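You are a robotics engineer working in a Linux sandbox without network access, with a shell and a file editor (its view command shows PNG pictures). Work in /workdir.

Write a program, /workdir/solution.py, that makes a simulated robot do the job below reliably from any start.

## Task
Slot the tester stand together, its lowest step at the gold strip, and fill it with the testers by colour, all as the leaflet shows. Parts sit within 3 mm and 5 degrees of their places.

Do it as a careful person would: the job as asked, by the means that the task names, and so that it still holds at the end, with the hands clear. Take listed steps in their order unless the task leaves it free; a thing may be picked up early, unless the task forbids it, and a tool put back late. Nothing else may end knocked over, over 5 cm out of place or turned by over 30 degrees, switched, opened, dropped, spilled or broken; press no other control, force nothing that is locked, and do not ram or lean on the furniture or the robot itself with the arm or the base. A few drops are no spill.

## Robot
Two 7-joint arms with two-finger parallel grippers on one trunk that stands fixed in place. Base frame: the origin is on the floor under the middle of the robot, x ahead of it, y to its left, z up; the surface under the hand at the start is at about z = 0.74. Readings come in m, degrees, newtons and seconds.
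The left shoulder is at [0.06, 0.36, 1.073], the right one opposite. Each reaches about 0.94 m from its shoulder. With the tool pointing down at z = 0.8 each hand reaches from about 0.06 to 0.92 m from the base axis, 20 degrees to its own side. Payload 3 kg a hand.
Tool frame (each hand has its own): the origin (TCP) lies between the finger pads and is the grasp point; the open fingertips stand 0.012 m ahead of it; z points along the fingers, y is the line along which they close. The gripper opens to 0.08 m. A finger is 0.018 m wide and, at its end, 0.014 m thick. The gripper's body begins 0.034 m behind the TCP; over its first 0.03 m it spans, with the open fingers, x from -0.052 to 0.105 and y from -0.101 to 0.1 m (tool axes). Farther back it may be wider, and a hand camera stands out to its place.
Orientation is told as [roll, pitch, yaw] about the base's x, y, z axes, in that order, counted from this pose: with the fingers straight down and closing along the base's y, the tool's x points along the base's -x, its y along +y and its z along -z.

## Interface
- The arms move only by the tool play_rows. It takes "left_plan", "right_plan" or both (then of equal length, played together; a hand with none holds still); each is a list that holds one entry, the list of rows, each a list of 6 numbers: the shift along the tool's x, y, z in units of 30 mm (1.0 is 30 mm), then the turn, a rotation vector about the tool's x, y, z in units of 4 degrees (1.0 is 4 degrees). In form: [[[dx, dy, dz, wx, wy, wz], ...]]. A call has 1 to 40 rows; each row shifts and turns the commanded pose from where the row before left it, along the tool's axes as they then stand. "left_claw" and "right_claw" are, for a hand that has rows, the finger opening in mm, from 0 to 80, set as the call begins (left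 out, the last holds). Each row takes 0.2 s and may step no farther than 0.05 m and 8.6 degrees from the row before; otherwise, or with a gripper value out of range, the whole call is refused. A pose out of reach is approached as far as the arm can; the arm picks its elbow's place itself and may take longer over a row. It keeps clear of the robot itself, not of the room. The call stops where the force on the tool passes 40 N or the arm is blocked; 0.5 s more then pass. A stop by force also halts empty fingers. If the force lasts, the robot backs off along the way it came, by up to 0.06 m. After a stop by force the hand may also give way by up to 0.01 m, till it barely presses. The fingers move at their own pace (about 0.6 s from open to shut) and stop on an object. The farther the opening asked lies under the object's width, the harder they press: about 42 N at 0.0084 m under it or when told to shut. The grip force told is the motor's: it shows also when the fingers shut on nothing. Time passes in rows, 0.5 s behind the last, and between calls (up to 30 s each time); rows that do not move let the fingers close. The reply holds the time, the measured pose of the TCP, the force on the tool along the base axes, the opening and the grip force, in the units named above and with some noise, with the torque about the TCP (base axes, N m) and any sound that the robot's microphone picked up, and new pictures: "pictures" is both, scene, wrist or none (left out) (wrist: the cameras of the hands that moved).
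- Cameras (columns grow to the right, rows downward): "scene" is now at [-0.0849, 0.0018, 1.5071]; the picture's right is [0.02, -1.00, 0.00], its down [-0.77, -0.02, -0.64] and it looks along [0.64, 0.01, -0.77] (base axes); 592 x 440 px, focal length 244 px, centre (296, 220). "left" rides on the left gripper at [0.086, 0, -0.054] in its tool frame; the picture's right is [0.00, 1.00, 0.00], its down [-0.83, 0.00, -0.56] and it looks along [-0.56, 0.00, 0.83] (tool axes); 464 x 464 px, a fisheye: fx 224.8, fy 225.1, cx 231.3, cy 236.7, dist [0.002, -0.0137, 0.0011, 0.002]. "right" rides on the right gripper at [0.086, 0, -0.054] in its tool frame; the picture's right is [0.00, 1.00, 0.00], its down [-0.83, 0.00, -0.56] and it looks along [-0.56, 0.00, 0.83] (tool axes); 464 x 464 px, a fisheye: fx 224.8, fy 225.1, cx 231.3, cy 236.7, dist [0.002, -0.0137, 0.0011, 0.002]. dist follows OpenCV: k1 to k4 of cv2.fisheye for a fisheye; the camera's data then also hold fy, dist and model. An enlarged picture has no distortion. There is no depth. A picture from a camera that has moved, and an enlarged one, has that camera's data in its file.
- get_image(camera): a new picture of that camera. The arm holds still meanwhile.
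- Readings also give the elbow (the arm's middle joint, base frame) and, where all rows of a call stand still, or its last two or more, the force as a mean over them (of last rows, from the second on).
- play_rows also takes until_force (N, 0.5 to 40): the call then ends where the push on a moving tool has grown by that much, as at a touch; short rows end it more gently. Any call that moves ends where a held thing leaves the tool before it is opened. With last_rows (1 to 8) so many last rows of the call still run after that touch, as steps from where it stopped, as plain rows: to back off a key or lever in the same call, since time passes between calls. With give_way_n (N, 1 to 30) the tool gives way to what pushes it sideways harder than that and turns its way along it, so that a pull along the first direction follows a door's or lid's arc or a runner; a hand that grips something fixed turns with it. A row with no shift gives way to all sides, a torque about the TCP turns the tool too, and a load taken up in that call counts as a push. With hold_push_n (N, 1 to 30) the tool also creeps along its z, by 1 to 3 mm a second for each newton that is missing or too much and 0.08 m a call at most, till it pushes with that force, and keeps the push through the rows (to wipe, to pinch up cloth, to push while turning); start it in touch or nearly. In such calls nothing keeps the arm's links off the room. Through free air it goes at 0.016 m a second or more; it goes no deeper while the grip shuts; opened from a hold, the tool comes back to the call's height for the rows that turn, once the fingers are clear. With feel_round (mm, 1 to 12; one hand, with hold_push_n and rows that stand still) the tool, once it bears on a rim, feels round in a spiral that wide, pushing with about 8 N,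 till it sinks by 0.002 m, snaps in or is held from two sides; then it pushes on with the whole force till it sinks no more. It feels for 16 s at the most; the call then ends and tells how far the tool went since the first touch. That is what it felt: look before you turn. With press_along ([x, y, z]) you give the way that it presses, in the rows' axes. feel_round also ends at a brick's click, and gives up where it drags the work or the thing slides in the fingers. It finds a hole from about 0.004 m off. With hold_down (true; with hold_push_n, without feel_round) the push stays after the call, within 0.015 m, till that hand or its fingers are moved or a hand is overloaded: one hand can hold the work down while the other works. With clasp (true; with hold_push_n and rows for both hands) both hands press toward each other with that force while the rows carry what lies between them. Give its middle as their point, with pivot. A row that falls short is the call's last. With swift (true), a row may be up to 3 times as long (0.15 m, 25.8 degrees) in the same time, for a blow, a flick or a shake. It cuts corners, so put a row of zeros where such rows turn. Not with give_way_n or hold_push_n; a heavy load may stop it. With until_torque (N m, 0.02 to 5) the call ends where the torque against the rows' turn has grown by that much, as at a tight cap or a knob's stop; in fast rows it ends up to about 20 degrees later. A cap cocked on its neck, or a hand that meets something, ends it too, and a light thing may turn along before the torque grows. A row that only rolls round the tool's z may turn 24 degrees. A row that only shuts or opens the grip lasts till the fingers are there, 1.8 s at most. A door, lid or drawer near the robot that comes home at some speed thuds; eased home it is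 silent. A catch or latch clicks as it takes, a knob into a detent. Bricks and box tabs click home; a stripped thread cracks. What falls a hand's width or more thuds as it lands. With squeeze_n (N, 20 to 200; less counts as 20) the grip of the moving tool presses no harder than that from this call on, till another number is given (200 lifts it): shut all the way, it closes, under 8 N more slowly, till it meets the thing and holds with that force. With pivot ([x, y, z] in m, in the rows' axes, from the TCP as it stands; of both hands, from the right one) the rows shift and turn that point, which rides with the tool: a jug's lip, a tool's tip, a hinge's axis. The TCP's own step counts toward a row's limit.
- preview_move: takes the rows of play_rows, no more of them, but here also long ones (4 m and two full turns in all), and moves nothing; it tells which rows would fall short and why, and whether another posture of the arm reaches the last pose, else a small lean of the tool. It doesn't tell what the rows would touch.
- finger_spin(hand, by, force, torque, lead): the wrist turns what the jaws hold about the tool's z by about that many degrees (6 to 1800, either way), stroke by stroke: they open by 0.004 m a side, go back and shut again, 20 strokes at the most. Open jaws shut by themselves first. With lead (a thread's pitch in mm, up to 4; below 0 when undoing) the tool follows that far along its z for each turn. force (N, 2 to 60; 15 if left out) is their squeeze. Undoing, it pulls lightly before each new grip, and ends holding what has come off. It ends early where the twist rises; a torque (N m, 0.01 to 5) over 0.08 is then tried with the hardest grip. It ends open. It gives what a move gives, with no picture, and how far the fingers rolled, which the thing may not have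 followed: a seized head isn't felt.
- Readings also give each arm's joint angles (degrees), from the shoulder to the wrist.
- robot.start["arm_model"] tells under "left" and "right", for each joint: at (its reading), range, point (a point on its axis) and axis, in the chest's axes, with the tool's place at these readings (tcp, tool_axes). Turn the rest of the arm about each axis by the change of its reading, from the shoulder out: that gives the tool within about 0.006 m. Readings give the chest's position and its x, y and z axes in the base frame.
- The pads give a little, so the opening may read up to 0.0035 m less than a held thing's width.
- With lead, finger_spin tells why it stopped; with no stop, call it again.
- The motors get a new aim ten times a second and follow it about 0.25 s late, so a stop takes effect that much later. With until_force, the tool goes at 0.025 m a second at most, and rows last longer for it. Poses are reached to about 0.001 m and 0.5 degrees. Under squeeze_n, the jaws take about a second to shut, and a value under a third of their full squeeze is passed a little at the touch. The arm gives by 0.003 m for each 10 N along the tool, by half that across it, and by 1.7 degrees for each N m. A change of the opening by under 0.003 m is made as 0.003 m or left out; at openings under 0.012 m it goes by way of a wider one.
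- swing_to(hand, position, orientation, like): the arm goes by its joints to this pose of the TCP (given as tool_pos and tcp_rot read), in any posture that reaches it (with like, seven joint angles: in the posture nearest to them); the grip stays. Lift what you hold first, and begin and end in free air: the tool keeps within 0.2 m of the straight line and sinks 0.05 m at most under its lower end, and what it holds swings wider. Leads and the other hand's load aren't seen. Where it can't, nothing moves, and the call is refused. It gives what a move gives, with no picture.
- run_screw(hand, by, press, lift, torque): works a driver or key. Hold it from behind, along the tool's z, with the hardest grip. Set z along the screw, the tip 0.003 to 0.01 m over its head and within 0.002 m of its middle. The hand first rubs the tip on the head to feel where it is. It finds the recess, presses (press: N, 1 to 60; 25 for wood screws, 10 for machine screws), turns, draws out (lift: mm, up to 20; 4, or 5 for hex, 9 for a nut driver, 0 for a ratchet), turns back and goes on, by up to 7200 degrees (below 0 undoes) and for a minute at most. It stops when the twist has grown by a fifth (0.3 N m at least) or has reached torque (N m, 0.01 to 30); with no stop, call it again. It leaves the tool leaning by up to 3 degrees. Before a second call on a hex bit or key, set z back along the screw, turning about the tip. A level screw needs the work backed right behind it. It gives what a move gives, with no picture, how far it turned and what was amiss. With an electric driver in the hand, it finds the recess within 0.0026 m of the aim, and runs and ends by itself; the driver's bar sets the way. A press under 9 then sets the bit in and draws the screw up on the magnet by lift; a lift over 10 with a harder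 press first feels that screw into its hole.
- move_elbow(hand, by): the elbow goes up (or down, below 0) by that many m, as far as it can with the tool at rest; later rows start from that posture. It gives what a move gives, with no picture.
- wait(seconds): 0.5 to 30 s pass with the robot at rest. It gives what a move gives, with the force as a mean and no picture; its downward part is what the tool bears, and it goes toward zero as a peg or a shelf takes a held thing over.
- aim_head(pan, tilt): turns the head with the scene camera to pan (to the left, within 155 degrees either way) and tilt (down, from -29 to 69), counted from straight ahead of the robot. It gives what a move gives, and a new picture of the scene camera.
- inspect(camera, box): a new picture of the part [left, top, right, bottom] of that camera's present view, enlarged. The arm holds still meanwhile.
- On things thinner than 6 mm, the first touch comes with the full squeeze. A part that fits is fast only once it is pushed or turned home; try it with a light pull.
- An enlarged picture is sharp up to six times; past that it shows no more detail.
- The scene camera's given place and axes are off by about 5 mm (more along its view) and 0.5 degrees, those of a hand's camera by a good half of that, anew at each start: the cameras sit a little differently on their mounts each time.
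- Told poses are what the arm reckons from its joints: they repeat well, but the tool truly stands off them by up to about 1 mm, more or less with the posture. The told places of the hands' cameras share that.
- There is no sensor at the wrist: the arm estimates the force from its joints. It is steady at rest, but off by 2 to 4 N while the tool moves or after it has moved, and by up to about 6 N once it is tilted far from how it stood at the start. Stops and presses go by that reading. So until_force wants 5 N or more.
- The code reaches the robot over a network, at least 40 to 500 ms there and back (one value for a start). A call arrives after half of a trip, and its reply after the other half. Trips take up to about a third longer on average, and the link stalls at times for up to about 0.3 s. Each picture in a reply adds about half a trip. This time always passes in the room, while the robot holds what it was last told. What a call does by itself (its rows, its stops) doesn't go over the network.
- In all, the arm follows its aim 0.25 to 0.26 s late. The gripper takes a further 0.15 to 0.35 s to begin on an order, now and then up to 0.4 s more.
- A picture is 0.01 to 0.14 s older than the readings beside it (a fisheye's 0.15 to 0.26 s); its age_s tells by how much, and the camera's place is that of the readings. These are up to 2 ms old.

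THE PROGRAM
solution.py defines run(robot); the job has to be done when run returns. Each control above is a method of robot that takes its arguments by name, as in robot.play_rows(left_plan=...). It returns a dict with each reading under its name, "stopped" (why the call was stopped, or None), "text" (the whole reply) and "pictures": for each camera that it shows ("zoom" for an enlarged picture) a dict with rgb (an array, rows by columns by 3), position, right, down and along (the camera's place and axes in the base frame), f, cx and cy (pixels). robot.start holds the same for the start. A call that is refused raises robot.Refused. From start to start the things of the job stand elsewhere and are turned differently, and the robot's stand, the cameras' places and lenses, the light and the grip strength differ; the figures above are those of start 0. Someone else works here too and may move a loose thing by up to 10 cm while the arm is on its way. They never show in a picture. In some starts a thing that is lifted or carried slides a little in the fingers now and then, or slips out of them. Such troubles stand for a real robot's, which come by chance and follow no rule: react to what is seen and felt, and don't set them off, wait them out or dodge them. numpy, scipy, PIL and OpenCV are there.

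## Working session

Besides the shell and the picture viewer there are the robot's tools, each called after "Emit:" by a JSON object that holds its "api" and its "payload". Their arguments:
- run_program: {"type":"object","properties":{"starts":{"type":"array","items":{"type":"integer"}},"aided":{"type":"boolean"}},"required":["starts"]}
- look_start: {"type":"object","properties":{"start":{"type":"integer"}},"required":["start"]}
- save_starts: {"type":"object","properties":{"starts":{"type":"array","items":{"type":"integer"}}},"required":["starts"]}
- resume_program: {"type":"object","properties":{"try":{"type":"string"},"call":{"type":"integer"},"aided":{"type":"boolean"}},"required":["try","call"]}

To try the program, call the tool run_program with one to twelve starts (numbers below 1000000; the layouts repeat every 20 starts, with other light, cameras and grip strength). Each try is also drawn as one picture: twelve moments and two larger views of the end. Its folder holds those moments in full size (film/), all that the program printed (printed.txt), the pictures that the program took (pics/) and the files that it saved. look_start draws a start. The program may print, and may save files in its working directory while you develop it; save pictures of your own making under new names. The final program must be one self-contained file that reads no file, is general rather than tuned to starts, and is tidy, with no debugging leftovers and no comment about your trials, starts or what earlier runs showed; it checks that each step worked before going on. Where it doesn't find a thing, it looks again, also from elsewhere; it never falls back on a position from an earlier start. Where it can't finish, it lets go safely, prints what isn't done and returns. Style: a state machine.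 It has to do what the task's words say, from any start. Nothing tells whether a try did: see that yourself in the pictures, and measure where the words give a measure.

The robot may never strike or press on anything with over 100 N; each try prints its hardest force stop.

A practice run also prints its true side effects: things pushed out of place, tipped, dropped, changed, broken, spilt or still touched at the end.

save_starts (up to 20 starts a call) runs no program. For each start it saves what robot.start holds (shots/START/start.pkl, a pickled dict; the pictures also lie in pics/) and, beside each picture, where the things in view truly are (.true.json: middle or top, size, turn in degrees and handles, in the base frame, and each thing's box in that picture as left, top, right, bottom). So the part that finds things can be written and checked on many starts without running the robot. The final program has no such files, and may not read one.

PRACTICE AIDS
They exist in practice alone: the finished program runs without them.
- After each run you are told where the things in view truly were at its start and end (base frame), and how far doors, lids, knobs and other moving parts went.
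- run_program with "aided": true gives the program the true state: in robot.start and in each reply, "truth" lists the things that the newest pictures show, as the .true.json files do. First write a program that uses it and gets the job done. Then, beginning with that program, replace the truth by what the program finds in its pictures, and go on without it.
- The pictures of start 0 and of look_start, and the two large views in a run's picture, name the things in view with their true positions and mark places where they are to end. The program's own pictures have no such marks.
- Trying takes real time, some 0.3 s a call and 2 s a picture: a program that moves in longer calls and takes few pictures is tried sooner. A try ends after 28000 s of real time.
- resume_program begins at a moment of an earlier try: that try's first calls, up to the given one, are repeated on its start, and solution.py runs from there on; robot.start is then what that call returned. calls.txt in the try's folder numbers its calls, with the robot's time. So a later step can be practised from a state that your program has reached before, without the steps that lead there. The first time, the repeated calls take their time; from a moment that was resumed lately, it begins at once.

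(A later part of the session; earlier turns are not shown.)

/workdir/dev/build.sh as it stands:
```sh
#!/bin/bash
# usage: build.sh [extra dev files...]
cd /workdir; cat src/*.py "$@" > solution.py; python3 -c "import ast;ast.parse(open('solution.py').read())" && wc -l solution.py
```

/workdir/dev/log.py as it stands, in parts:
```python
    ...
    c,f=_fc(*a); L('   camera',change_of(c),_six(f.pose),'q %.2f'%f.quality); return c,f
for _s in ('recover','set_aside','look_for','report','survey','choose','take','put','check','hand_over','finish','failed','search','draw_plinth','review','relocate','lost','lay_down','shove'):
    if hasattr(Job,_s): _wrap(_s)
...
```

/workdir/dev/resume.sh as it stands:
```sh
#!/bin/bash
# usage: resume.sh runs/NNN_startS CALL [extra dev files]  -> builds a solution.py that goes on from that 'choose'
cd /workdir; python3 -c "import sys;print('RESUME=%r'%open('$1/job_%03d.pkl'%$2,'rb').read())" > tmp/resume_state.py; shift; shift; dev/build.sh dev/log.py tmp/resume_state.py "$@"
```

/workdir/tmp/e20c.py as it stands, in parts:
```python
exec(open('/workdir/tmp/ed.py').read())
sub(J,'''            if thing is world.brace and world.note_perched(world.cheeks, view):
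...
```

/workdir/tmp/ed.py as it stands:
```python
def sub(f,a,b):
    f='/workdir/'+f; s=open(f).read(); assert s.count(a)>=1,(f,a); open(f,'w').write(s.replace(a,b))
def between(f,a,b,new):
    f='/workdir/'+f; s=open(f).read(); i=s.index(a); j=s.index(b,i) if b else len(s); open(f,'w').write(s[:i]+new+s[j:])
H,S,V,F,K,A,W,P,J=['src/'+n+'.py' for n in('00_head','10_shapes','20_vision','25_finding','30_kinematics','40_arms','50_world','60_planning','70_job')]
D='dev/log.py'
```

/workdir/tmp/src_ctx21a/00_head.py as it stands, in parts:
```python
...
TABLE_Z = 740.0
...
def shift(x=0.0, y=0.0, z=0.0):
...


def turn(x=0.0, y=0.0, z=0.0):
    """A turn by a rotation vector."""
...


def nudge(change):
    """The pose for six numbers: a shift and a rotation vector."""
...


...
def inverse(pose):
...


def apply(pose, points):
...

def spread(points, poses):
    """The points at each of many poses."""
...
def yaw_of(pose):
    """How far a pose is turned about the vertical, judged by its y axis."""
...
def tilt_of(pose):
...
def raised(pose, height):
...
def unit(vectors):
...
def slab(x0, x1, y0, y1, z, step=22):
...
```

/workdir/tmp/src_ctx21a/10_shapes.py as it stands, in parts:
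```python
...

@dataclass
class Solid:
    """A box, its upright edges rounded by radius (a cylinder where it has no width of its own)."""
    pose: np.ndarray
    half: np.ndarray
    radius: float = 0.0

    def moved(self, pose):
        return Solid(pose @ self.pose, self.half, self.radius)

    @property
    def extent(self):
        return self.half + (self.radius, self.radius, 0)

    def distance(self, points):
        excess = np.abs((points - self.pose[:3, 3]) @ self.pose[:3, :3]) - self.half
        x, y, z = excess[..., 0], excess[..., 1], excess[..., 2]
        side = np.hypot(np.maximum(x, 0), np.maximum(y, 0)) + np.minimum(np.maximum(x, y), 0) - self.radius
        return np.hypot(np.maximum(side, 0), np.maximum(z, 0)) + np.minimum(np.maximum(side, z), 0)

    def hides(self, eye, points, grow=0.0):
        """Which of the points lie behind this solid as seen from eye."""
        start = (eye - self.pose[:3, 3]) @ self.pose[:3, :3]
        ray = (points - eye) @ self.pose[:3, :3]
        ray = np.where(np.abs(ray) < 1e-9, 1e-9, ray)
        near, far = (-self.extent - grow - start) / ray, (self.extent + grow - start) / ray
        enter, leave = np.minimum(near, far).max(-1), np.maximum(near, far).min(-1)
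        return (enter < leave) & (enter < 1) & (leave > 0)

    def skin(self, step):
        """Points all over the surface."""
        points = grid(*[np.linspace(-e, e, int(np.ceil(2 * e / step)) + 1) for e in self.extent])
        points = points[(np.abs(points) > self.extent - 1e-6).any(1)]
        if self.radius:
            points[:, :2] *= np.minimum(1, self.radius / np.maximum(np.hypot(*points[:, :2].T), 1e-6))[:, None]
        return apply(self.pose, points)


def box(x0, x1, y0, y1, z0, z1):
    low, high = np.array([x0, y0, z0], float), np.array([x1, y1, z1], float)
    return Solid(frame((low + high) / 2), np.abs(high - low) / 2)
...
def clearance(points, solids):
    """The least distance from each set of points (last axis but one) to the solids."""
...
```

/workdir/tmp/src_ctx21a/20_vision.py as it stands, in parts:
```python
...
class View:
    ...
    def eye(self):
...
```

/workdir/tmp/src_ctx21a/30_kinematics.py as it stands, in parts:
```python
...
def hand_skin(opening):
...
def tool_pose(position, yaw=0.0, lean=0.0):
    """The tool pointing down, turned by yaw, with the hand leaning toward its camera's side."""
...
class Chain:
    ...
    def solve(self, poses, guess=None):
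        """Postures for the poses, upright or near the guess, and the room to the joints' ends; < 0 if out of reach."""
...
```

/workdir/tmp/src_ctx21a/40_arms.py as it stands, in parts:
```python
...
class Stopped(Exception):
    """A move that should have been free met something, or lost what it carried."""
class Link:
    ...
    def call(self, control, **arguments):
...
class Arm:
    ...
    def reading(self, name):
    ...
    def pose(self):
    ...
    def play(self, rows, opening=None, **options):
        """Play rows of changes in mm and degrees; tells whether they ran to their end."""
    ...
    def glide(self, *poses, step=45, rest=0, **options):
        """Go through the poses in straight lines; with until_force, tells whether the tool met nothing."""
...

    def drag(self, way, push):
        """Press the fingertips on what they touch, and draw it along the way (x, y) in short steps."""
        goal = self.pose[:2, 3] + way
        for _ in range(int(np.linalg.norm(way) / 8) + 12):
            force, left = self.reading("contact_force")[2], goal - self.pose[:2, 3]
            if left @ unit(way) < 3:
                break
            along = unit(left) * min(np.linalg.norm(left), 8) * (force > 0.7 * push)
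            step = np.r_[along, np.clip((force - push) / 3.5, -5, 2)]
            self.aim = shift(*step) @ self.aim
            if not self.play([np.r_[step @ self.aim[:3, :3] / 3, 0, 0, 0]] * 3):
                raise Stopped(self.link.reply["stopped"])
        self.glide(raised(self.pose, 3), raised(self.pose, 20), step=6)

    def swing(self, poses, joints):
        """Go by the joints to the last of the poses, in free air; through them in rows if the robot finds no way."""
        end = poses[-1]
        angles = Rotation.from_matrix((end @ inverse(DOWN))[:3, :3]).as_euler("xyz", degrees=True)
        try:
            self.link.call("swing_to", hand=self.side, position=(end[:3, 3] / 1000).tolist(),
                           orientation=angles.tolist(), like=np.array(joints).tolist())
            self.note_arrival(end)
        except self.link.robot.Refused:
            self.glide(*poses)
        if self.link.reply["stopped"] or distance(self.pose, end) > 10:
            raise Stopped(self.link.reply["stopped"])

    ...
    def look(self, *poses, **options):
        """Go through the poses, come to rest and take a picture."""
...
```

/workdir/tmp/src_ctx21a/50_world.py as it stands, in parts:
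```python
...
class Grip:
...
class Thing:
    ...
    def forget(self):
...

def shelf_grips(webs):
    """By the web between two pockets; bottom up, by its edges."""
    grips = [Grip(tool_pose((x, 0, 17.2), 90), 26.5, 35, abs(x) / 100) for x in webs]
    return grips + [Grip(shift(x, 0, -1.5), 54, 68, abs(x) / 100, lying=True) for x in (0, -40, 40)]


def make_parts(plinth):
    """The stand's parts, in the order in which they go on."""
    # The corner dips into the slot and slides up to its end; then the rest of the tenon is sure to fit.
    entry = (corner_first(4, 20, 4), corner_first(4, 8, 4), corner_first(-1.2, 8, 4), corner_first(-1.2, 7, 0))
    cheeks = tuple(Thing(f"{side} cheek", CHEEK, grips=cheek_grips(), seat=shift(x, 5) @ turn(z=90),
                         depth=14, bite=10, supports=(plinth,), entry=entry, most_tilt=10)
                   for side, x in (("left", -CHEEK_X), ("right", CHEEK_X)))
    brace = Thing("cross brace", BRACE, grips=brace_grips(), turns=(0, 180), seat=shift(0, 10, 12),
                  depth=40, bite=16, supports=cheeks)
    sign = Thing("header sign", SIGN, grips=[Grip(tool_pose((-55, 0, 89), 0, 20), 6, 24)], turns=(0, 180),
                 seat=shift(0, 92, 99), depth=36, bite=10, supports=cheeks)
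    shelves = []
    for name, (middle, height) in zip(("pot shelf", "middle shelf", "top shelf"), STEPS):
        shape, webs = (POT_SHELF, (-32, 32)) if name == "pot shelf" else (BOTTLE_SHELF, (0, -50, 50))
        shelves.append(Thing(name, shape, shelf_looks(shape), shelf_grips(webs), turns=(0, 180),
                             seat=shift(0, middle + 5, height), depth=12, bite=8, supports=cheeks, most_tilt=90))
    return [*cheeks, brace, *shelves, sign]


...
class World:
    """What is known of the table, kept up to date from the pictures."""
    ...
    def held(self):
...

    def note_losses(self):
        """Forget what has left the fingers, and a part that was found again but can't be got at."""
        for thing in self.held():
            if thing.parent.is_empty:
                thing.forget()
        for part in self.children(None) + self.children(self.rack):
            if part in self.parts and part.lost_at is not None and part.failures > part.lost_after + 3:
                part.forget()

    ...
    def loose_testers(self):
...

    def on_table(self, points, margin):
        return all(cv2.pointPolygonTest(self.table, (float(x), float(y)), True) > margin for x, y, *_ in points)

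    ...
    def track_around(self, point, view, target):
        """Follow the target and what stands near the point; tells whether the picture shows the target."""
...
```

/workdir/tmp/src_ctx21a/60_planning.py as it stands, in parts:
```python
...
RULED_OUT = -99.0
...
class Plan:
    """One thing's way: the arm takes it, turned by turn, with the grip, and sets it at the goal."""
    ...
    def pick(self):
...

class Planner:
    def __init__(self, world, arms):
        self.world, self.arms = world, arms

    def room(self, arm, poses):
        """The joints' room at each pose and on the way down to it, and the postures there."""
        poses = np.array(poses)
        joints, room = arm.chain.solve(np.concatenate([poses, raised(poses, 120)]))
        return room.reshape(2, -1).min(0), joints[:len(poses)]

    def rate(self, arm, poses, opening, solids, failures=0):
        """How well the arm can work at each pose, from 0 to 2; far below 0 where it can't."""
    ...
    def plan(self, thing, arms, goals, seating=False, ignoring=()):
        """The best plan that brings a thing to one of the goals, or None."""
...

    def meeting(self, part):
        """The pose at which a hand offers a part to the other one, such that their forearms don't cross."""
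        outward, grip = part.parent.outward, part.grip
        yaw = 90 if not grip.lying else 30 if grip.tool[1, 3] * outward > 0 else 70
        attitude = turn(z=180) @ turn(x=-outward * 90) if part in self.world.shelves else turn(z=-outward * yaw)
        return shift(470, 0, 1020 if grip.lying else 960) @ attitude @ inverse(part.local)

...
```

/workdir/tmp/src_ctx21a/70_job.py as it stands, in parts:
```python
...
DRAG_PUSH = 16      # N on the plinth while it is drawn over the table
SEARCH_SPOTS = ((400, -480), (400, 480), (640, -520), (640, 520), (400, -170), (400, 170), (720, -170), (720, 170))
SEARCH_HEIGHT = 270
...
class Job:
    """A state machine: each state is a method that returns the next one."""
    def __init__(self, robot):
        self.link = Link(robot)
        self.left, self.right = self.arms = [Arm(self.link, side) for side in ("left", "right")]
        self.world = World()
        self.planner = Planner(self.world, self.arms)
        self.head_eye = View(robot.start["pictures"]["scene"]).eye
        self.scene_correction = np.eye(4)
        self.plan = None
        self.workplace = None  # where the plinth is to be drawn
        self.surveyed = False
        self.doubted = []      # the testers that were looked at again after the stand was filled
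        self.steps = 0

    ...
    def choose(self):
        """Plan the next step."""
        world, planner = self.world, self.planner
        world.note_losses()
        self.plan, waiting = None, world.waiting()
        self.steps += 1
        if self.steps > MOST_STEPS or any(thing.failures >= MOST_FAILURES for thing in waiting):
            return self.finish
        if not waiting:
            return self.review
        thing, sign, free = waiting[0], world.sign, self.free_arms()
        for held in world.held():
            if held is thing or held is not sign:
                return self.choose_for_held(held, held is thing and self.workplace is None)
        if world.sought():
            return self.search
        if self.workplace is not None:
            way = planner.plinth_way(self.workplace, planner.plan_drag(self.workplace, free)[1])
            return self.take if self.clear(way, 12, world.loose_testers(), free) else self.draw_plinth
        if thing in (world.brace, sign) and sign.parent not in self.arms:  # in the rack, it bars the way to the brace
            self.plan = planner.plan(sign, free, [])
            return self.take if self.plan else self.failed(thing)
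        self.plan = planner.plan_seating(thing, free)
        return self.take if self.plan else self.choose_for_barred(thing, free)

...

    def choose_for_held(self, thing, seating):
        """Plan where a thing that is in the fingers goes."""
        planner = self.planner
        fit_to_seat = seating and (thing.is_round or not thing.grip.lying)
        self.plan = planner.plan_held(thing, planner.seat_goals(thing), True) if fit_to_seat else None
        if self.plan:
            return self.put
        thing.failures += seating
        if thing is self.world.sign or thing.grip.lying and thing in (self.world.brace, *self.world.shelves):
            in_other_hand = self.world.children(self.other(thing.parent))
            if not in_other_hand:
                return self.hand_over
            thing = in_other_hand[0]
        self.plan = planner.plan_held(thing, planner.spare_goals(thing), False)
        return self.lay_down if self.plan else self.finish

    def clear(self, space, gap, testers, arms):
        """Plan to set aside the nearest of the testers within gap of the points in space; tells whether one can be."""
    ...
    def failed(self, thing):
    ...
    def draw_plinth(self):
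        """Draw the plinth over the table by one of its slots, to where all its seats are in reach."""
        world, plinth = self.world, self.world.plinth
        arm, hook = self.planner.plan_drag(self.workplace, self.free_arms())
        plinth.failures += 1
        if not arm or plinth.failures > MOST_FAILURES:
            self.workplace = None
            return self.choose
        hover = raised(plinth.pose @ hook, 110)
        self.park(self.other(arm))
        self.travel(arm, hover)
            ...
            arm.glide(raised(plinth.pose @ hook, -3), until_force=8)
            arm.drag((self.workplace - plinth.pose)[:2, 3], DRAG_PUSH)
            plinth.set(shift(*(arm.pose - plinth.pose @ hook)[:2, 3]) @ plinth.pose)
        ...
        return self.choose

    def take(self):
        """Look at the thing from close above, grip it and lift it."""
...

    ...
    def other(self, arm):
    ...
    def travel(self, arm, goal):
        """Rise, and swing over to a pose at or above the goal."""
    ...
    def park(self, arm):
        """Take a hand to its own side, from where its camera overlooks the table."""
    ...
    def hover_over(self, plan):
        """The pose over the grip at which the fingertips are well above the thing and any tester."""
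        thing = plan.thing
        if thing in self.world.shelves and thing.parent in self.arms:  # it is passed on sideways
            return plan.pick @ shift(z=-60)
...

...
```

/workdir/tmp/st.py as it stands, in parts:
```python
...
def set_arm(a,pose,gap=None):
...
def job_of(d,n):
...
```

View /workdir/tmp/m.png

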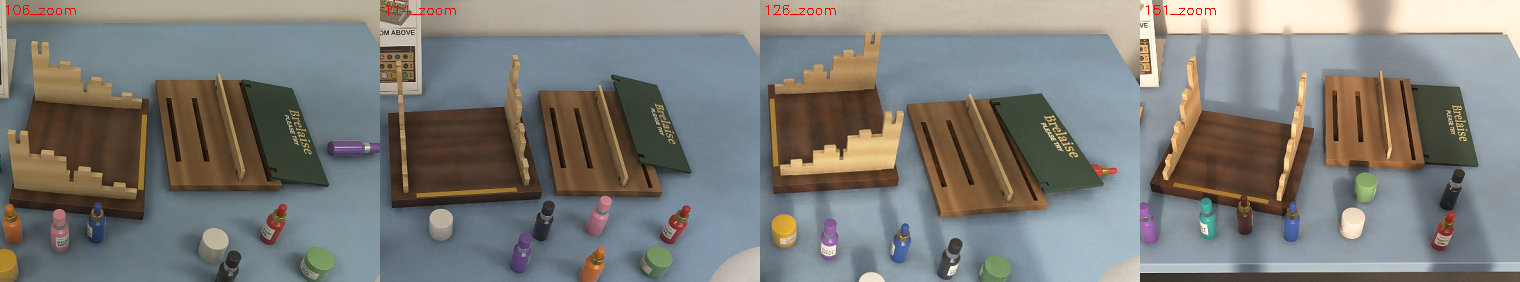

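```bash
cd /workdir && cat > tmp/e1.py <<'EOF'
exec(open('/workdir/tmp/ed.py').read())
between(A,'    def drag(self, way, push):','    def swing(self','''    def drag(self, way, push):
        """Press the fingertips on what they touch, and draw it along the way (x, y, turn) in short steps."""
        goal, turned = np.r_[self.pose[:2, 3], 0] + way, 0
        for _ in range(int(np.linalg.norm(way) / 8) + 12):
            force, left = self.reading("contact_force")[2], goal - (*self.pose[:2, 3], turned)
            if left @ unit(way) < 3:
                break
            x, y, yaw = unit(left) * min(np.linalg.norm(left), 8) * (force > 0.7 * push)
            step = np.array([(x, y, np.clip((force - push) / 3.5, -5, 2)), (0, 0, yaw)])
            row = (step @ self.aim[:3, :3]).ravel() / 3
            self.aim, turned = self.aim @ np.linalg.matrix_power(nudge(row), 3), turned + yaw
            if not self.play([row] * 3):
                raise Stopped(self.link.reply["stopped"])
        self.glide(raised(self.pose, 3), raised(self.pose, 20), step=6)

''')
sub(J,'arm.drag((self.workplace - plinth.pose)[:2, 3], DRAG_PUSH)','arm.drag((self.workplace - plinth.pose)[:3, 3] * (1, 1, 0), DRAG_PUSH)')
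sub(W,'''def shelf_grips(webs):''','''def sign_grips():
    """By its faces from above, either way up."""
    tool = tool_pose((-55, 0, 89), 0, 20)
    return [Grip(tool, 6, 24), Grip(shift(z=110) @ turn(y=180) @ tool, 6, 24, lying=True)]


def shelf_grips(webs):''')
sub(W,'''grips=[Grip(tool_pose((-55, 0, 89), 0, 20), 6, 24)], turns=(0, 180),
                 seat=shift(0, 92, 99), depth=36, bite=10, supports=cheeks)''','''grips=sign_grips(), turns=(0, 180), seat=shift(0, 92, 99),
                 depth=36, bite=10, supports=cheeks)''')
sub(W,'''    def note_losses(self):''','''    def is_held_bottom_up(self, part):
        return part in self.held() and part.grip.lying and part in (*self.shelves, self.sign)

    def note_losses(self):''')
sub(W,'''    def on_table(self''','''    def walls(self):
        """Poses on the table at each side of the rack and the plinth, with x along that side and y away from it."""
        return [shift(*base.pose[:2, 3], TABLE_Z) @ turn(z=yaw_of(base.pose) + 90 * side) @ shift(y=half)
                for base in (self.rack, self.plinth) for side, half in enumerate(base.shape.solids[0].half[[1, 0] * 2])]

    def on_table(self''')
sub(P,'''        attitude = turn(z=180) @ turn(x=-outward * 90) if part in self.world.shelves else turn(z=-outward * yaw)
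''','''        sideways = self.world.is_held_bottom_up(part)
        attitude = turn(z=180) @ turn(x=-outward * 90) if sideways else turn(z=-outward * yaw)
''')
sub(J,'''if thing in self.world.shelves and thing.parent in self.arms:  # it is passed on sideways''','''if self.world.is_held_bottom_up(thing):  # it is passed on sideways''')
sub(P,'''class Planner:
''','''@dataclass
class Righting:
    """The way of a sign that lies flat, too wide for the fingers: it is drawn up to a wall and swung up against it."""
    sign: Thing
    arm: Arm
    wall: np.ndarray
    turn: float  # of the hand
    OPENING = 60

    @property
    def middle(self):
        return apply(self.sign.pose, (0, 0, 55))

    @property
    def way(self):
        """The shift (x, y) and the turn that lay the sign along the wall, a little off it."""
        skew = (yaw_of(self.wall) - yaw_of(self.sign.pose @ turn(z=90)) + 180) % 180 - 90
        return np.r_[(apply(self.wall, (0, 69, 0)) - self.middle)[:2], skew]

    @property
    def is_ready(self):
        return self.middle[2] < TABLE_Z + 6 and (np.abs(self.way) < (18, 18, 6)).all()

    @property
    def slide(self):
        """Level poses of the middle of the sign's upper face along its way."""
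        start, yaw = self.middle + (0, 0, 3), yaw_of(self.wall) - self.way[2]
        ways = np.linspace(0, 1, 8)[:, None] * np.r_[self.way, TABLE_Z + 6 - start[2]]
        return np.array([shift(*start + (x, y, z)) @ turn(z=yaw + skew) for x, y, skew, z in ways])

    @property
    def presses(self):
        """The tool's poses with its fingertips on that face."""
        return self.slide @ tool_pose((0, 0, 12), self.turn + 90)

    @property
    def sweep(self):
        """The tool's poses as a fingertip pushes the sign to the wall by its far edge, and takes that edge up."""
        angles = np.radians(np.arange(0, 91, 5))
        arc = np.c_[107.5 * np.cos(angles) - 2 * np.sin(angles), 107.5 * np.sin(angles) + 3 * np.cos(angles)]
        tool = turn(x=-8) @ tool_pose((0, -self.OPENING / 2, 12), self.turn)
        return np.array([self.wall @ shift(0, *tip) @ tool for tip in [(155, 3), (114, 3), *arc]])

    @property
    def tools(self):
        return self.sweep if self.is_ready else np.concatenate([self.presses[[0, -1]], self.sweep])

    @property
    def covered(self):
        """For each pose along its way, points that the sign covers, a little over the table."""
        return spread(slab(-125, 125, -55, 55, 0, 10), self.slide) * (1, 1, 0) + (0, 0, TABLE_Z + 12)

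    @property
    def space(self):
        """Points that the sign and the hand pass through."""
        return np.concatenate([*self.covered, *spread(hand_skin(self.OPENING), self.tools[::3])])


class Planner:
''')
sub(P,'''    def meeting(self''','''    def rate_righting(self, righting, ignoring=()):
        """How well the flat sign can be stood up in that way; far below 0 where it can't."""
        solids, covered = self.world.solids([righting.sign, *ignoring]), righting.covered
        touched = (clearance(covered[..., None, :], solids) < 5).sum(1)  # it may slide off things, but not onto them
        if touched[-1] or touched.max() > touched[0] + 3 or not self.world.on_table(covered[-1, ::20], 0):
            return RULED_OUT
        merit = self.rate(righting.arm, righting.tools[::2], righting.OPENING, solids).min()
        return merit + 2 * righting.is_ready - np.linalg.norm(righting.way) / 80

    def plan_righting(self, arms, ignoring=()):
        """The best way to stand up the flat sign, or None."""
        sign = self.world.sign
        rightings = [Righting(sign, arm, wall @ shift(along), yaw) for wall in self.world.walls()
                     for along in (0, 30, -30, 60, -60, 90, -90) for arm in arms for yaw in (0, 180)]
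        merits = [self.rate_righting(righting, ignoring) for righting in rightings]
        return rightings[np.argmax(merits)] if max(merits) > RULED_OUT / 2 else None

    def meeting(self''')
sub(J,'''        self.workplace = None  # where the plinth is to be drawn
''','''        self.workplace = None  # where the plinth is to be drawn
        self.righting = None   # how the sign is to be stood up, if it has fallen flat
''')
sub(J,'''            self.plan = planner.plan(sign, free, [])
''','''            if 45 < tilt_of(sign.pose) < 135:
                return self.choose_for_flat_sign(free)
            self.plan = planner.plan(sign, free, [])
''')
sub(J,'''    def choose_for_held(self''','''    def choose_for_flat_sign(self, free):
        """Plan to stand the sign up, or first to set aside a tester that is in the way of that."""
        testers = self.world.loose_testers()
        roomy = self.planner.plan_righting(free, testers)
        if roomy and self.clear(roomy.space, 12, testers, free):
            return self.take
        self.righting = self.planner.plan_righting(free)
        return self.right_sign if self.righting else self.failed(self.world.sign)

    def choose_for_held(self''')
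sub(J,'''    def take(self):''','''    def right_sign(self):
        """Draw the flat sign up to the side of the rack or the plinth or, once it lies there, swing it upright."""
        world, righting = self.world, self.righting
        arm, sign = righting.arm, righting.sign
        hover, middle = raised(righting.tools[0], 130), righting.middle
        sign.failures += 1
        self.park(self.other(arm))
        self.travel(arm, hover)
        shown = world.track_around(middle, arm.look(hover, opening=righting.OPENING), sign)
        if shown and self.planner.rate_righting(righting) < RULED_OUT / 2:
            return self.choose
        if shown:
            arm.glide(raised(righting.tools[0], 130), raised(righting.tools[0], 15), step=25, rest=1)
            if not righting.is_ready:
                arm.glide(raised(righting.presses[0], -6), until_force=8)
                arm.drag(righting.way, SIGN_PUSH)
            elif arm.glide(righting.sweep[0], until_force=8):
                arm.glide(*righting.sweep[1:], raised(righting.sweep[-1], 10), step=5)
        sign.forget()
        world.track_around(middle, arm.look(raised(arm.aim, 100), step=20), world.rack)
        return self.choose

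    def take(self):''')
sub(J,'''SEARCH_SPOTS =''','''SIGN_PUSH = 11      # and on the sign
SEARCH_SPOTS =''')
sub(D,"'lay_down','shove')","'lay_down','shove','right_sign','choose_for_flat_sign')")
EOF
python3 tmp/e1.py && dev/build.sh && cat dev/dbg.py | head -20 && cat > tmp/t_right.py <<'EOF'
exec(open('/workdir/tmp/st.py').read())
import time
for d,n in (('069_start0',91),('069_start4',92),('069_start6',108),('069_start7',125)):
    J,P=job_of(d,n); t=time.time()
    for ign in (J.world.loose_testers(),()):
        r=J.planner.plan_righting(J.arms,ign)
        print(d,len(ign),r and (r.arm.side,r.turn,r.way,r.is_ready,(inverse(J.world.rack.pose)@r.wall)[:3,3],J.planner.rate_righting(r,ign)),'%.1f s'%(time.time()-t))
# hand-over of a bottom-up sign
W=J.world; s=W.sign
for giver in J.arms:
    taker=J.other(giver); s.parent,s.grip=giver,s.grips[1]; s.local=inverse(s.grip.tool)
    m=J.planner.meeting(s); jg,rg=giver.chain.solve([m]); set_arm(giver,m)
    p=Plan(s,taker,s.grips[0],180); jt,rt=taker.chain.solve([p.pick,J.hover_over(p),J.hover_over(p)@shift(z=-60)])
    print(giver.side,jg,rg,jt,rt, clearance(apply(p.pick,hand_skin(24)),giver.solids))
EOF
python3 tmp/t_right.py
```

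```text
2376 solution.py
import sys,glob,json,pickle
exec(''.join(open(f).read() for f in sorted(glob.glob('/workdir/src/*.py'))))
def load(f):
    z=json.load(open(f[:-4]+'.json'));z['rgb']=cv2.imread(f)[...,::-1];return z
def overlay(view,items,scale=2,blockers=(),im=None):
    if im is None: im=cv2.resize((view.rgb[...,::-1]*255).astype(np.uint8),None,fx=scale,fy=scale,interpolation=cv2.INTER_CUBIC)
    for shape,pose,col in items:
        P,_=shape.edges(apply(inverse(pose),view.eye)); P=apply(pose,P)
        ok=np.ones(len(P),bool)
        for s in list(blockers)+view.hand: ok&=~s.hides(view.eye,P+unit(view.eye-P),-0.2)
        for u in (view.pixels(P[ok])+0.5)*scale-0.5:
            if 0<=u[0]<im.shape[1]-1 and 0<=u[1]<im.shape[0]-1: im[int(u[1]+.5),int(u[0]+.5)]=col
    return im
def tpose(t,dz):
    return shift(*(np.array(t['centre'])*1000+[0,0,dz]))@turn(z=t['yaw'])
def truth(s):
    T=json.load(open(f'/workdir/shots/{s%20}/pics/000_scene.true.json'))['things']
    N=['plinth','cheek1','cheek2','brace','sign','white','yellow','green','pshelf','brown','red','orange','blue','bshelf','pink','purple']
    dz={'plinth':13,'cheek1':-60.5,'cheek2':-60.5,'brace':-20,'sign':-55,'pshelf':-6,'bshelf':-6}
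    out={n:tpose(t,dz.get(n,0)) for n,t in zip(N,T)}
069_start0 11 ('right', 180, array([ -0.5, -34.4,  -0.5]), np.False_, array([  0., -95., -20.]), np.float64(1.5703637291006314)) 1.5 s
069_start0 0 None 2.9 s
069_start4 11 ('right', 180, array([ 10.9, -47.7,   0.1]), np.False_, array([ 60., -95., -20.]), np.float64(1.2179240733249257)) 1.0 s
069_start4 0 ('right', 180, array([ 10.9, -47.7,   0.1]), np.False_, array([ 60., -95., -20.]), np.float64(1.2179240733249257)) 2.4 s
069_start6 11 ('right', 180, array([ -5.1, -28.4,  -3.3]), np.False_, array([ -0., -95., -20.]), np.float64(1.6367058742817373)) 1.2 s
069_start6 0 None 2.5 s
069_start7 11 ('right', 180, array([ -8.5, -10.3,   0.9]), np.True_, array([ -0., -95., -20.]), np.float64(3.8324958204433885)) 1.2 s
069_start7 0 ('right', 180, array([ -8.5, -10.3,   0.9]), np.True_, array([ -0., -95., -20.]), np.float64(3.8324958204433885)) 2.5 s
left [[ 134.4  -93.  -100.8  158.4  -12.4  -43.2    1.7]] [-10.2] [[ 21.8 -12.6  -2.5 164.1 125.6  72.  -67.5]
 [ 11.9 -18.8  -3.8 170.5 114.9  76.  -65.1]
 [ -2.9 -23.5  -3.4 174.9 101.7  82.2 -62.4]] [ 9.9  3.5 -0.9] 41.529342904880366
right [[ 37.5  -4.   -0.4 153.8 143.1  65.  -72.4]] [20.2] [[ 104.1  -95.3 -101.7  170.6   -5.3  -25.2   -7.8]
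 [  85.3  -99.9  -90.   174.5   43.8  -13.8  -45.6]
 [  58.1  -55.   -68.9  174.4   83.5   37.   -64.3]] [ 3.4 -0.9 -0.4] 41.529342904880345
```

```bash
cd /workdir && cat > tmp/t_meet.py <<'EOF'
exec(open('/workdir/tmp/st.py').read())
J,P=job_of('069_start4',92)
W=J.world; s=W.sign
for x0,z0 in ((470,1020),(540,1020),(540,960)):
  for roll in range(0,360,45):
    out=[]
    for giver in J.arms:
        o=giver.outward
        taker=J.other(giver); s.parent,s.grip=giver,s.grips[1]; s.local=inverse(s.grip.tool)
        att=turn(z=180)@turn(x=-o*90)@turn(z=o*roll)
        m=shift(x0,0,z0)@att@inverse(s.local); jg,rg=giver.chain.solve([m,m@shift(z=-100)]); set_arm(giver,m)
        p=Plan(s,taker,s.grips[0],180); pick=m@s.local@turn(z=180)@s.grips[0].tool
        jt,rt=taker.chain.solve([pick,pick@shift(z=-60),pick@shift(z=-120)])
        out+=[*rg,*rt]
    print(x0,z0,roll,'sign x ->',att[:3,0],np.array(out))
EOF
python3 tmp/t_meet.py
```

```text
470 1020 0 sign x -> [-1.  0.  0.] [20.2  5.8  9.9  3.6 -0.9 20.2  5.9  9.9  3.5 -0.9]
470 1020 45 sign x -> [-0.7  0.  -0.7] [24.5 15.9 17.3 14.9 14.6 24.5 15.9 17.3 14.9 14.6]
470 1020 90 sign x -> [-0.  0. -1.] [39.8 37.7 34.5 35.5 38.1 39.8 37.7 34.5 35.5 38.1]
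470 1020 135 sign x -> [ 0.7  0.  -0.7] [10.8 10.   9.8  9.7 10.5 10.8 10.   9.7  9.7 10.5]
470 1020 180 sign x -> [ 1. -0. -0.] [-10.8 -11.2  -8.4  -8.7  -9.  -10.8 -11.2  -8.4  -8.7  -9. ]
470 1020 225 sign x -> [ 0.7 -0.   0.7] [24.1 22.7 26.7 26.  25.3 24.  22.7 26.7 26.  25.3]
470 1020 270 sign x -> [ 0. -0.  1.] [37.4 31.3 29.5 28.5 29.5 37.4 31.4 29.5 28.4 29.5]
470 1020 315 sign x -> [-0.7 -0.   0.7] [27.5 14.7 16.5 11.1  7.9 27.5 14.8 16.5 11.1  7.8]
540 1020 0 sign x -> [-1.  0.  0.] [27.4 16.7 21.4 15.6 11.5 27.4 16.8 21.4 15.5 11.4]
540 1020 45 sign x -> [-0.7  0.  -0.7] [33.8 27.  28.9 26.2 25.3 33.8 27.  28.8 26.2 25.3]
540 1020 90 sign x -> [-0.  0. -1.] [49.  47.  46.6 47.5 48.3 49.1 47.1 46.6 47.5 48.3]
540 1020 135 sign x -> [ 0.7  0.  -0.7] [16.8 17.  16.1 16.6 17.8 16.8 17.  16.1 16.6 17.7]
540 1020 180 sign x -> [ 1. -0. -0.] [-15.3 -13.2 -13.6 -14.6 -11.7 -15.1 -13.  -13.7 -14.7 -11.9]
540 1020 225 sign x -> [ 0.7 -0.   0.7] [20.3 19.1 23.3 22.5 21.6 20.2 19.1 23.4 22.5 21.6]
540 1020 270 sign x -> [ 0. -0.  1.] [48.8 43.5 41.9 41.  41.9 48.8 43.5 41.8 41.  41.9]
540 1020 315 sign x -> [-0.7 -0.   0.7] [37.2 25.4 27.8 23.  20.  37.2 25.4 27.8 23.  20. ]
540 960 0 sign x -> [-1.  0.  0.] [26.6 18.3 23.1 17.6 14.  26.5 18.4 23.1 17.6 14. ]
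540 960 45 sign x -> [-0.7  0.  -0.7] [38.1 32.  33.1 31.  30.6 38.1 32.  33.1 31.  30.6]
540 960 90 sign x -> [-0.  0. -1.] [43.9 42.7 45.2 44.5 44.5 43.9 42.7 45.2 44.5 44.5]
540 960 135 sign x -> [ 0.7  0.  -0.7] [13.  14.1 12.3 13.7 15.4 13.1 14.1 12.3 13.7 15.4]
540 960 180 sign x -> [ 1. -0. -0.] [-11.7 -14.4  -8.8  -9.5 -10.8 -11.7 -11.9  -8.8  -9.5 -10.2]
540 960 225 sign x -> [ 0.7 -0.   0.7] [26.  24.8 29.1 28.1 26.9 26.  24.8 29.1 28.1 27. ]
540 960 270 sign x -> [ 0. -0.  1.] [48.3 42.1 41.2 39.7 40.  48.3 42.1 41.1 39.7 39.9]
540 960 315 sign x -> [-0.7 -0.   0.7] [36.9 24.7 27.8 22.7 19.3 36.9 24.7 27.8 22.6 19.2]
```

```bash
cd /workdir && cat > tmp/e2.py <<'EOF'
exec(open('/workdir/tmp/ed.py').read())
sub(P,'''        sideways = self.world.is_held_bottom_up(part)
        attitude = turn(z=180) @ turn(x=-outward * 90) if sideways else turn(z=-outward * yaw)
''','''        attitude = turn(z=-outward * yaw)
        if self.world.is_held_bottom_up(part):  # its top points at the other hand; the sign hangs on end
            on_end = turn(z=-outward * 90) @ shift(x=40) if part is self.world.sign else np.eye(4)
            attitude = turn(z=180) @ turn(x=-outward * 90) @ on_end
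''')
EOF
python3 tmp/e2.py; cat > dev/till_brace.py <<'EOF'
_waiting=World.waiting
def waiting(self):
    w=_waiting(self)
    return [] if self.brace.parent is self.plinth else w
World.waiting=waiting
Job.review=lambda self:None
EOF
dev/resume.sh runs/069_start4 92 dev/till_brace.py
```

```text
2506 solution.py
```

Emit:
{"api": "resume_program", "payload": {"try": "069_start4", "call": 92, "aided": true}}

```text
start 4: the program ran to its end; ended at 765 s after 197 calls; force stops 0; side effects: none; picture: runs/070_start4/film.png
truly, at the start (base frame, m): stand plinth middle [0.592, -0.071, 0.753], turned -86.0 degrees; stepped cheek middle [0.632, -0.265, 0.82], turned -1.0 degrees; stepped cheek middle [0.631, -0.315, 0.82], turned -1.0 degrees; cross brace middle [0.629, -0.365, 0.766], turned -1.0 degrees; header sign middle [0.628, -0.415, 0.801], turned -1.0 degrees; tester pot middle [0.422, -0.031, 0.76], turned 132.0 degrees; tester pot middle [0.355, 0.161, 0.76], turned -76.0 degrees; tester pot middle [0.347, -0.376, 0.76], turned 179.0 degrees; pot shelf middle [0.604, 0.214, 0.746], turned 0.0 degrees; tester dropper middle [0.401, 0.284, 0.784], turned -179.0 degrees; tester dropper middle [0.407, -0.422, 0.784], turned -167.0 degrees; tester dropper middle [0.33, -0.268, 0.784], turned 80.0 degrees; tester dropper middle [0.373, 0.098, 0.784], turned -157.0 degrees; bottle shelf middle [0.567, 0.128, 0.746], turned -2.0 degrees; tester spray middle [0.424, -0.296, 0.784], turned 43.0 degrees; tester spray middle [0.353, -0.158, 0.784], turned 22.0 degrees
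truly, at the end (base frame, m): stand plinth middle [0.592, -0.071, 0.753], turned -86.0 degrees; stepped cheek middle [0.59, 0.037, 0.826], turned 4.0 degrees; stepped cheek middle [0.604, -0.179, 0.826], turned 4.0 degrees; cross brace middle [0.629, -0.358, 0.766], turned 0.0 degrees; header sign middle [0.69, -0.483, 0.743], turned 0.0 degrees; tester pot middle [0.422, -0.031, 0.76], turned 132.0 degrees; tester pot middle [0.355, 0.161, 0.76], turned -76.0 degrees; tester pot middle [0.347, -0.376, 0.76], turned 179.0 degrees; pot shelf middle [0.604, 0.214, 0.746], turned 0.0 degrees; tester dropper middle [0.401, 0.284, 0.784], turned -179.0 degrees; tester dropper middle [0.407, -0.422, 0.784], turned -167.0 degrees; tester dropper middle [0.33, -0.268, 0.784], turned 80.0 degrees; tester dropper middle [0.373, 0.098, 0.784], turned -157.0 degrees; bottle shelf middle [0.567, 0.128, 0.746], turned -2.0 degrees; tester spray middle [0.424, -0.296, 0.784], turned 43.0 degrees; tester spray middle [0.353, -0.158, 0.784], turned 22.0 degrees
Not done: cross brace, pot shelf, middle shelf, top shelf, header sign, pink spray, purple spray, teal spray, black spray, brown dropper, red dropper, orange dropper, blue dropper, white pot, yellow pot, green pot
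```

```bash
cd /workdir; grep -v "  fit " runs/070_start4/log.txt | cut -c1-170 | head -90
```

```text
157.5 #92 STATE choose
157.5 #92 STATE choose_for_flat_sign 
157.5 #92 STATE right_sign
163.1 #93     swing r 0  [ 675.7 -456.1  902.5] [ 0.   0.  88.4] F [ 0.   0.1 -1.8] gap 0.0  
164.8 #94     play_ r 3 {'right_claw': 60.0} [ 675.5 -456.5  903.3] [-0.1  0.  88.8] F [ 0.7 -0.1 -1.4] gap 60.2  
164.8 #94    LOOK right 94
167.1 #95     play_ r 7  [ 675.6 -457.6  788.3] [-0.1  0.  88.8] F [-1.2  0.7 -0.1] gap 60.2  
168.7 #96     play_ r 1 {'until_force': 8} [ 675.7 -457.8  774.9] [ 0.   0.  88.8] F [0.  1.1 0.4] gap 60.2 STOP the force on the tool changed by as much as was asked 
169.9 #97     play_ r 3  [ 675.9 -457.7  774.8] [ 0.  -0.1 88.8] F [-2.1  1.   6.3] gap 60.2  
171.1 #98     play_ r 3  [ 676.  -457.7  774.7] [ 0.  -0.1 88.8] F [-3.1  0.9  8.5] gap 60.2  
172.2 #99     play_ r 3  [ 678.7 -463.5  773.6] [-0.1 -0.1 88.9] F [-0.6  5.3  8. ] gap 60.2  
173.4 #100     play_ r 3  [ 679.6 -471.7  772.2] [ 0.  -0.1 88.8] F [0.3 3.6 4.5] gap 60.2  
174.6 #101     play_ r 3  [ 679.6 -471.7  772.1] [ 0.  -0.2 88.8] F [-1.8  3.9  8. ] gap 60.2  
175.8 #102     play_ r 3  [ 681.6 -480.6  770.6] [ 0.  -0.1 88.7] F [1.1 2.3 7.7] gap 60.2  
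177.0 #103     play_ r 3  [ 683.2 -488.1  769.8] [ 0.  -0.1 88.8] F [-1.   1.2  7.7] gap 60.2  
178.2 #104     play_ r 3  [ 684.  -496.5  764.1] [-0.1  0.  88.8] F [-0.6  1.3 -1.4] gap 60.2  
179.4 #105     play_ r 3  [ 684.  -496.2  760.8] [-0.1  0.  88.8] F [-0.8  1.1  0.6] gap 60.2  
180.6 #106     play_ r 3  [ 683.9 -496.3  758.3] [-0.1  0.  88.8] F [-1.3  2.   1.5] gap 60.2  
181.8 #107     play_ r 3  [ 684.2 -496.4  758.2] [ 0.   0.  88.8] F [-3.2  2.4  7.1] gap 60.4  
182.9 #108     play_ r 3  [ 684.5 -496.2  758.2] [ 0.   0.  88.8] F [-3.7  2.4  9.3] gap 60.4  
184.1 #109     play_ r 3  [ 686.9 -502.8  758.3] [ 0.   0.  88.9] F [-1.2  4.3  9.5] gap 60.4  
185.8 #110     play_ r 5  [ 686.9 -501.6  778. ] [-0.1  0.  88.8] F [-0.6  0.3 -1.8] gap 60.2  
188.0 #111     play_ r 8  [ 686.3 -502.1  878.1] [-0.1  0.  88.8] F [ 0.4 -0.7 -1.9] gap 60.2  
188.0 #111    LOOK right 111
188.0 #111 STATE choose
188.0 #111 STATE search
189.0 #112     play_ l 1  [ 360.1  600.3 1130. ] [ -0.2 -28.2 -72.2] F [ 0.2 -0.5  0.3] gap 80.0  
190.2 #113     play_ r 3  [ 686.1 -502.7 1010. ] [-0.1  0.  88.8] F [ 0.6  0.  -2.5] gap 60.2  
194.6 #114     swing r 0  [ 691.4 -314.1 1005.8] [  0.2  10.  -54. ] F [0.  0.3 0.8] gap 60.2  
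195.6 #115     play_ r 2  [ 691.3 -314.  1005.6] [  0.2  10.  -53.9] F [-0.5  0.3  0.1] gap 60.2  
195.6 #115    LOOK right 115
198.9 #116     swing r 0  [ 693.7 -497.1 1005.8] [ 0.  10.  45.9] F [ 0.3  3.5 -0.1] gap 60.2  
199.9 #117     play_ r 2  [ 693.9 -496.6 1005.7] [ 0.  10.  45.8] F [-0.2  3.1 -0.3] gap 60.2  
199.9 #117    LOOK right 117
202.6 #118     swing r 0  [ 360.4 -600.  1130. ] [ -0.2 -28.1  72. ] F [ 1.7  1.  -1.7] gap 60.2  
203.7 #120    SIDE scene 120 f 856
203.7 #120    SEATED header sign q 0.39 h -10.2
203.7 #120    DROPPED header sign True [ 687.6 -443.5  743.3   -1.1 -126.8  126.9]
203.7 #120 STATE choose
203.7 #120 STATE choose_for_flat_sign 
203.7 #120 STATE right_sign
223.3 #121     swing r 0  [ 685.6 -562.2  888.2] [ 7.9  0.2 -1.3] F [-1.   1.7 -1.6] gap 60.2  
224.4 #122     play_ r 3 {'right_claw': 60.0} [ 685.3 -562.4  888.5] [ 7.9  0.1 -1.2] F [-1.1  1.5 -1.4] gap 60.2  
224.4 #122    LOOK right 122
226.7 #123     play_ r 7  [ 684.8 -561.7  774.4] [ 7.9  0.1 -1.2] F [0.3 2.8 0.2] gap 60.2  
227.8 #124     play_ r 1 {'until_force': 8} [ 684.7 -561.8  759.1] [ 7.9  0.1 -1.2] F [1.  1.2 1.3] gap 60.2  
236.4 #125     play_ r 40  [ 687.9 -438.   859.4] [ 7.9  0.1 -1.2] F [ 1.1 -1.6 -2.4] gap 60.2  
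239.0 #126     play_ r 10  [ 689.  -404.9  873.5] [ 7.9  0.1 -1.2] F [-0.8  0.2 -3.3] gap 60.2  
241.2 #127     play_ r 8  [ 688.4 -405.4  973.2] [ 7.9  0.1 -1.2] F [-0.5  1.8 -1.3] gap 60.2  
241.2 #127    LOOK right 127
241.2 #127 STATE choose
241.2 #127 STATE search
242.2 #128     play_ l 1  [ 360.1  600.2 1130. ] [ -0.2 -28.2 -72.2] F [ 0.6 -0.8 -0.6] gap 80.0  
242.9 #129     play_ r 1  [ 688.4 -405.6 1009.3] [ 7.9  0.1 -1.3] F [ 1.2 -0.4 -2. ] gap 60.2  
245.2 #130     swing r 0  [ 699.4 -353.9 1005.2] [  0.    9.9 -57.6] F [ 1.   0.2 -1.8] gap 60.2  
246.4 #131     play_ r 2  [ 699.3 -354.1 1005.1] [  0.1   9.9 -57.5] F [ 0.9  0.2 -1.8] gap 60.2  
246.4 #131    LOOK right 131
249.8 #132     swing r 0  [ 704.7 -536.7 1006. ] [ 0.3 10.  42.7] F [-1.5  1.6 -1.2] gap 60.2  
250.8 #133     play_ r 2  [ 704.7 -536.5 1005.9] [ 0.3 10.  42.6] F [-1.6  1.6 -1.1] gap 60.2  
250.8 #133    LOOK right 133
253.4 #134     swing r 0  [ 360.2 -600.7 1129.5] [  0.  -28.1  71.9] F [2.7 1.1 0.7] gap 60.2  
254.5 #136    SIDE scene 136 f 810
254.5 #136    SEATED header sign q 0.26 h -2.5
254.5 #136    DROPPED header sign True [ 688.6 -435.2  743.8   90.3   -0.8   -0.8]
254.5 #136 STATE choose
254.5 #136 STATE choose_for_flat_sign 
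254.5 #136 STATE right_sign
273.7 #137     swing r 0  [ 685.7 -561.1  888.3] [ 8.1  0.2 -1. ] F [0.8 1.1 0. ] gap 60.2  
274.9 #138     play_ r 3 {'right_claw': 60.0} [ 685.5 -561.5  888.8] [ 8.1  0.2 -1. ] F [0.9 1.1 0.2] gap 60.2  
274.9 #138    LOOK right 138
277.2 #139     play_ r 7  [ 685.6 -561.9  773.6] [ 8.1  0.2 -1. ] F [1.  0.4 0.3] gap 60.2  
278.4 #140     play_ r 1 {'until_force': 8} [ 685.9 -561.9  759.2] [ 8.1  0.1 -1. ] F [ 0.3  3.  -1.1] gap 60.2  
287.0 #141     play_ r 40  [ 687.5 -437.4  859.6] [ 8.   0.1 -1.1] F [ 1.  -1.1 -1.5] gap 60.2  
289.6 #142     play_ r 10  [ 688.3 -404.3  873.5] [ 8.   0.1 -1.1] F [ 1.   1.7 -3.9] gap 60.2  
291.7 #143     play_ r 8  [ 688.4 -404.4  973.3] [ 8.   0.1 -1.1] F [ 0.4  2.5 -0.8] gap 60.2  
291.7 #143    LOOK right 143
291.7 #143 STATE choose
291.7 #143 STATE search
292.7 #144     play_ l 1  [ 360.1  600.2 1130. ] [ -0.2 -28.2 -72.2] F [-0.9 -0.6 -1.5] gap 80.0  
293.5 #145     play_ r 1  [ 688.8 -404.7 1009.7] [ 8.   0.1 -1.1] F [ 0.   0.  -2.5] gap 60.2  
295.8 #146     swing r 0  [ 701.4 -346.  1006. ] [  0.1  10.  -56.8] F [0.9 0.3 0.1] gap 60.2  
296.7 #147     play_ r 2  [ 701.4 -346.3 1005.6] [  0.1  10.  -56.7] F [-1.1  0.5  0.2] gap 60.2  
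296.7 #147    LOOK right 147
300.1 #148     swing r 0  [ 705.6 -528.3 1006.2] [ 0.  10.1 43.5] F [ 0.9  1.8 -0.7] gap 60.2  
301.1 #149     play_ r 2  [ 705.7 -528.1 1005.7] [ 0.  10.1 43.4] F [-0.3  2.  -1. ] gap 60.2  
301.1 #149    LOOK right 149
303.7 #150     swing r 0  [ 359.7 -600.8 1130.1] [ -0.3 -28.3  72.4] F [ 2.1  0.  -0.2] gap 60.2  
304.8 #152    SIDE scene 152 f 820
304.8 #152    SEATED header sign q 0.38 h -3.0
304.8 #152    DROPPED header sign True [ 688.7 -434.3  743.6   -1.  -127.   126.6]
```

```bash
cd /workdir && cat > dev/exp_flip.py <<'EOF'
def dev_setup(J):
    def exp():
        W=J.world; r=J.planner.plan_righting([J.right]); arm=r.arm
        J.travel(arm,raised(r.sweep[0],130)); arm.look(raised(r.sweep[0],130),opening=60)
        def tell(tag):
            rep=J.link.call('play_rows',right_plan=[[[0]*6]*2],pictures='wrist')
            t=[x for x in rep['truth']['things'] if 'sign' in x['name']] if isinstance(rep['truth'],dict) else [x for x in rep['truth'] if 'sign' in x['name']]
            print(tag,'tip',(inverse(r.wall)@arm.pose@shift(0,30*(1 if (inverse(r.wall)@arm.pose)[1,1]>0 else -1),12))[:3,3],'F',arm.reading('contact_force'),[np.round(np.array(x.get('centre',x.get('middle')))*1000,1) for x in t])
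        arm.glide(raised(r.sweep[0],15),step=25,rest=1); arm.glide(raised(r.sweep[0],-5),until_force=8); tell('touch')
        arm.glide(r.sweep[0]); tell('start')
        for k in (1,2,3,4,5,6,8,10,12,14,16,18,20):
            arm.glide(r.sweep[k],step=5); tell(k)
        return None
    J.survey=exp
EOF
dev/resume.sh runs/070_start4 120 dev/exp_flip.py
```

```text
2514 solution.py
```

Emit:
{"api": "resume_program", "payload": {"try": "070_start4", "call": 121, "aided": true}}

```text
start 4: the program ran to its end; ended at 247 s after 34 calls; force stops 0; side effects: none; picture: runs/071_start4/film.png
truly, at the start (base frame, m): stand plinth middle [0.592, -0.071, 0.753], turned -86.0 degrees; stepped cheek middle [0.632, -0.265, 0.82], turned -1.0 degrees; stepped cheek middle [0.631, -0.315, 0.82], turned -1.0 degrees; cross brace middle [0.629, -0.365, 0.766], turned -1.0 degrees; header sign middle [0.628, -0.415, 0.801], turned -1.0 degrees; tester pot middle [0.422, -0.031, 0.76], turned 132.0 degrees; tester pot middle [0.355, 0.161, 0.76], turned -76.0 degrees; tester pot middle [0.347, -0.376, 0.76], turned 179.0 degrees; pot shelf middle [0.604, 0.214, 0.746], turned 0.0 degrees; tester dropper middle [0.401, 0.284, 0.784], turned -179.0 degrees; tester dropper middle [0.407, -0.422, 0.784], turned -167.0 degrees; tester dropper middle [0.33, -0.268, 0.784], turned 80.0 degrees; tester dropper middle [0.373, 0.098, 0.784], turned -157.0 degrees; bottle shelf middle [0.567, 0.128, 0.746], turned -2.0 degrees; tester spray middle [0.424, -0.296, 0.784], turned 43.0 degrees; tester spray middle [0.353, -0.158, 0.784], turned 22.0 degrees
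truly, at the end (base frame, m): stand plinth middle [0.592, -0.071, 0.753], turned -86.0 degrees; stepped cheek middle [0.59, 0.037, 0.826], turned 4.0 degrees; stepped cheek middle [0.604, -0.179, 0.826], turned 4.0 degrees; cross brace middle [0.629, -0.362, 0.766], turned -1.0 degrees; header sign middle [0.687, -0.488, 0.743], turned -1.0 degrees; tester pot middle [0.422, -0.031, 0.76], turned 132.0 degrees; tester pot middle [0.355, 0.161, 0.76], turned -76.0 degrees; tester pot middle [0.347, -0.376, 0.76], turned 179.0 degrees; pot shelf middle [0.604, 0.214, 0.746], turned 0.0 degrees; tester dropper middle [0.401, 0.284, 0.784], turned -179.0 degrees; tester dropper middle [0.407, -0.422, 0.784], turned -167.0 degrees; tester dropper middle [0.33, -0.268, 0.784], turned 80.0 degrees; tester dropper middle [0.373, 0.098, 0.784], turned -157.0 degrees; bottle shelf middle [0.567, 0.128, 0.746], turned -2.0 degrees; tester spray middle [0.424, -0.296, 0.784], turned 43.0 degrees; tester spray middle [0.353, -0.158, 0.784], turned 22.0 degrees
touch tip [ -0.  155.2   2.3] F [-0.8 -0.7 -0.4] [array([ 686., -498.,  743.])]
start tip [  0.  155.    2.8] F [ 1.4  0.4 -0.5] [array([ 686., -498.,  743.])]
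1 tip [  0.5 114.    3.5] F [-0.7  0.2 -0.2] [array([ 686., -494.,  743.])]
2 tip [  0.1 109.9   3.9] F [ 1.4 -2.8 -0.6] [array([ 687., -491.,  743.])]
3 tip [ -0.3 106.6  12.2] F [-0.1 -3.  -2.3] [array([ 687., -487.,  747.])]
4 tip [ -0.3 105.3  21.9] F [ 0.8 -2.7 -2.2] [array([ 687., -487.,  752.])]
5 tip [ -0.1 100.9  30.3] F [ 0.   2.8 -2.4] [array([ 687., -488.,  743.])]
6 tip [ -0.1 100.4  39.3] F [-0.9  0.7 -1.5] [array([ 687., -488.,  743.])]
8 tip [ 0.2 92.6 56.2] F [-0.6  0.2 -2.9] [array([ 687., -488.,  743.])]
10 tip [-0.1 81.1 71.1] F [ 0.4  0.7 -2.2] [array([ 687., -488.,  743.])]
12 tip [ 0.1 67.8 83.5] F [ 1.1 -1.7 -2.3] [array([ 687., -488.,  743.])]
14 tip [ 0.2 52.2 93.9] F [-0.9 -0.9 -3.4] [array([ 687., -488.,  743.])]
16 tip [ -0.3  35.2 101.4] F [ 1.8  0.8 -1.6] [array([ 687., -488.,  743.])]
18 tip [ -0.4  17.  105.3] F [ 1.6 -0.7 -1.1] [array([ 687., -488.,  743.])]
20 tip [  0.5  -1.6 108. ] F [-0.3  0.6  0. ] [array([ 687., -488.,  743.])]
```

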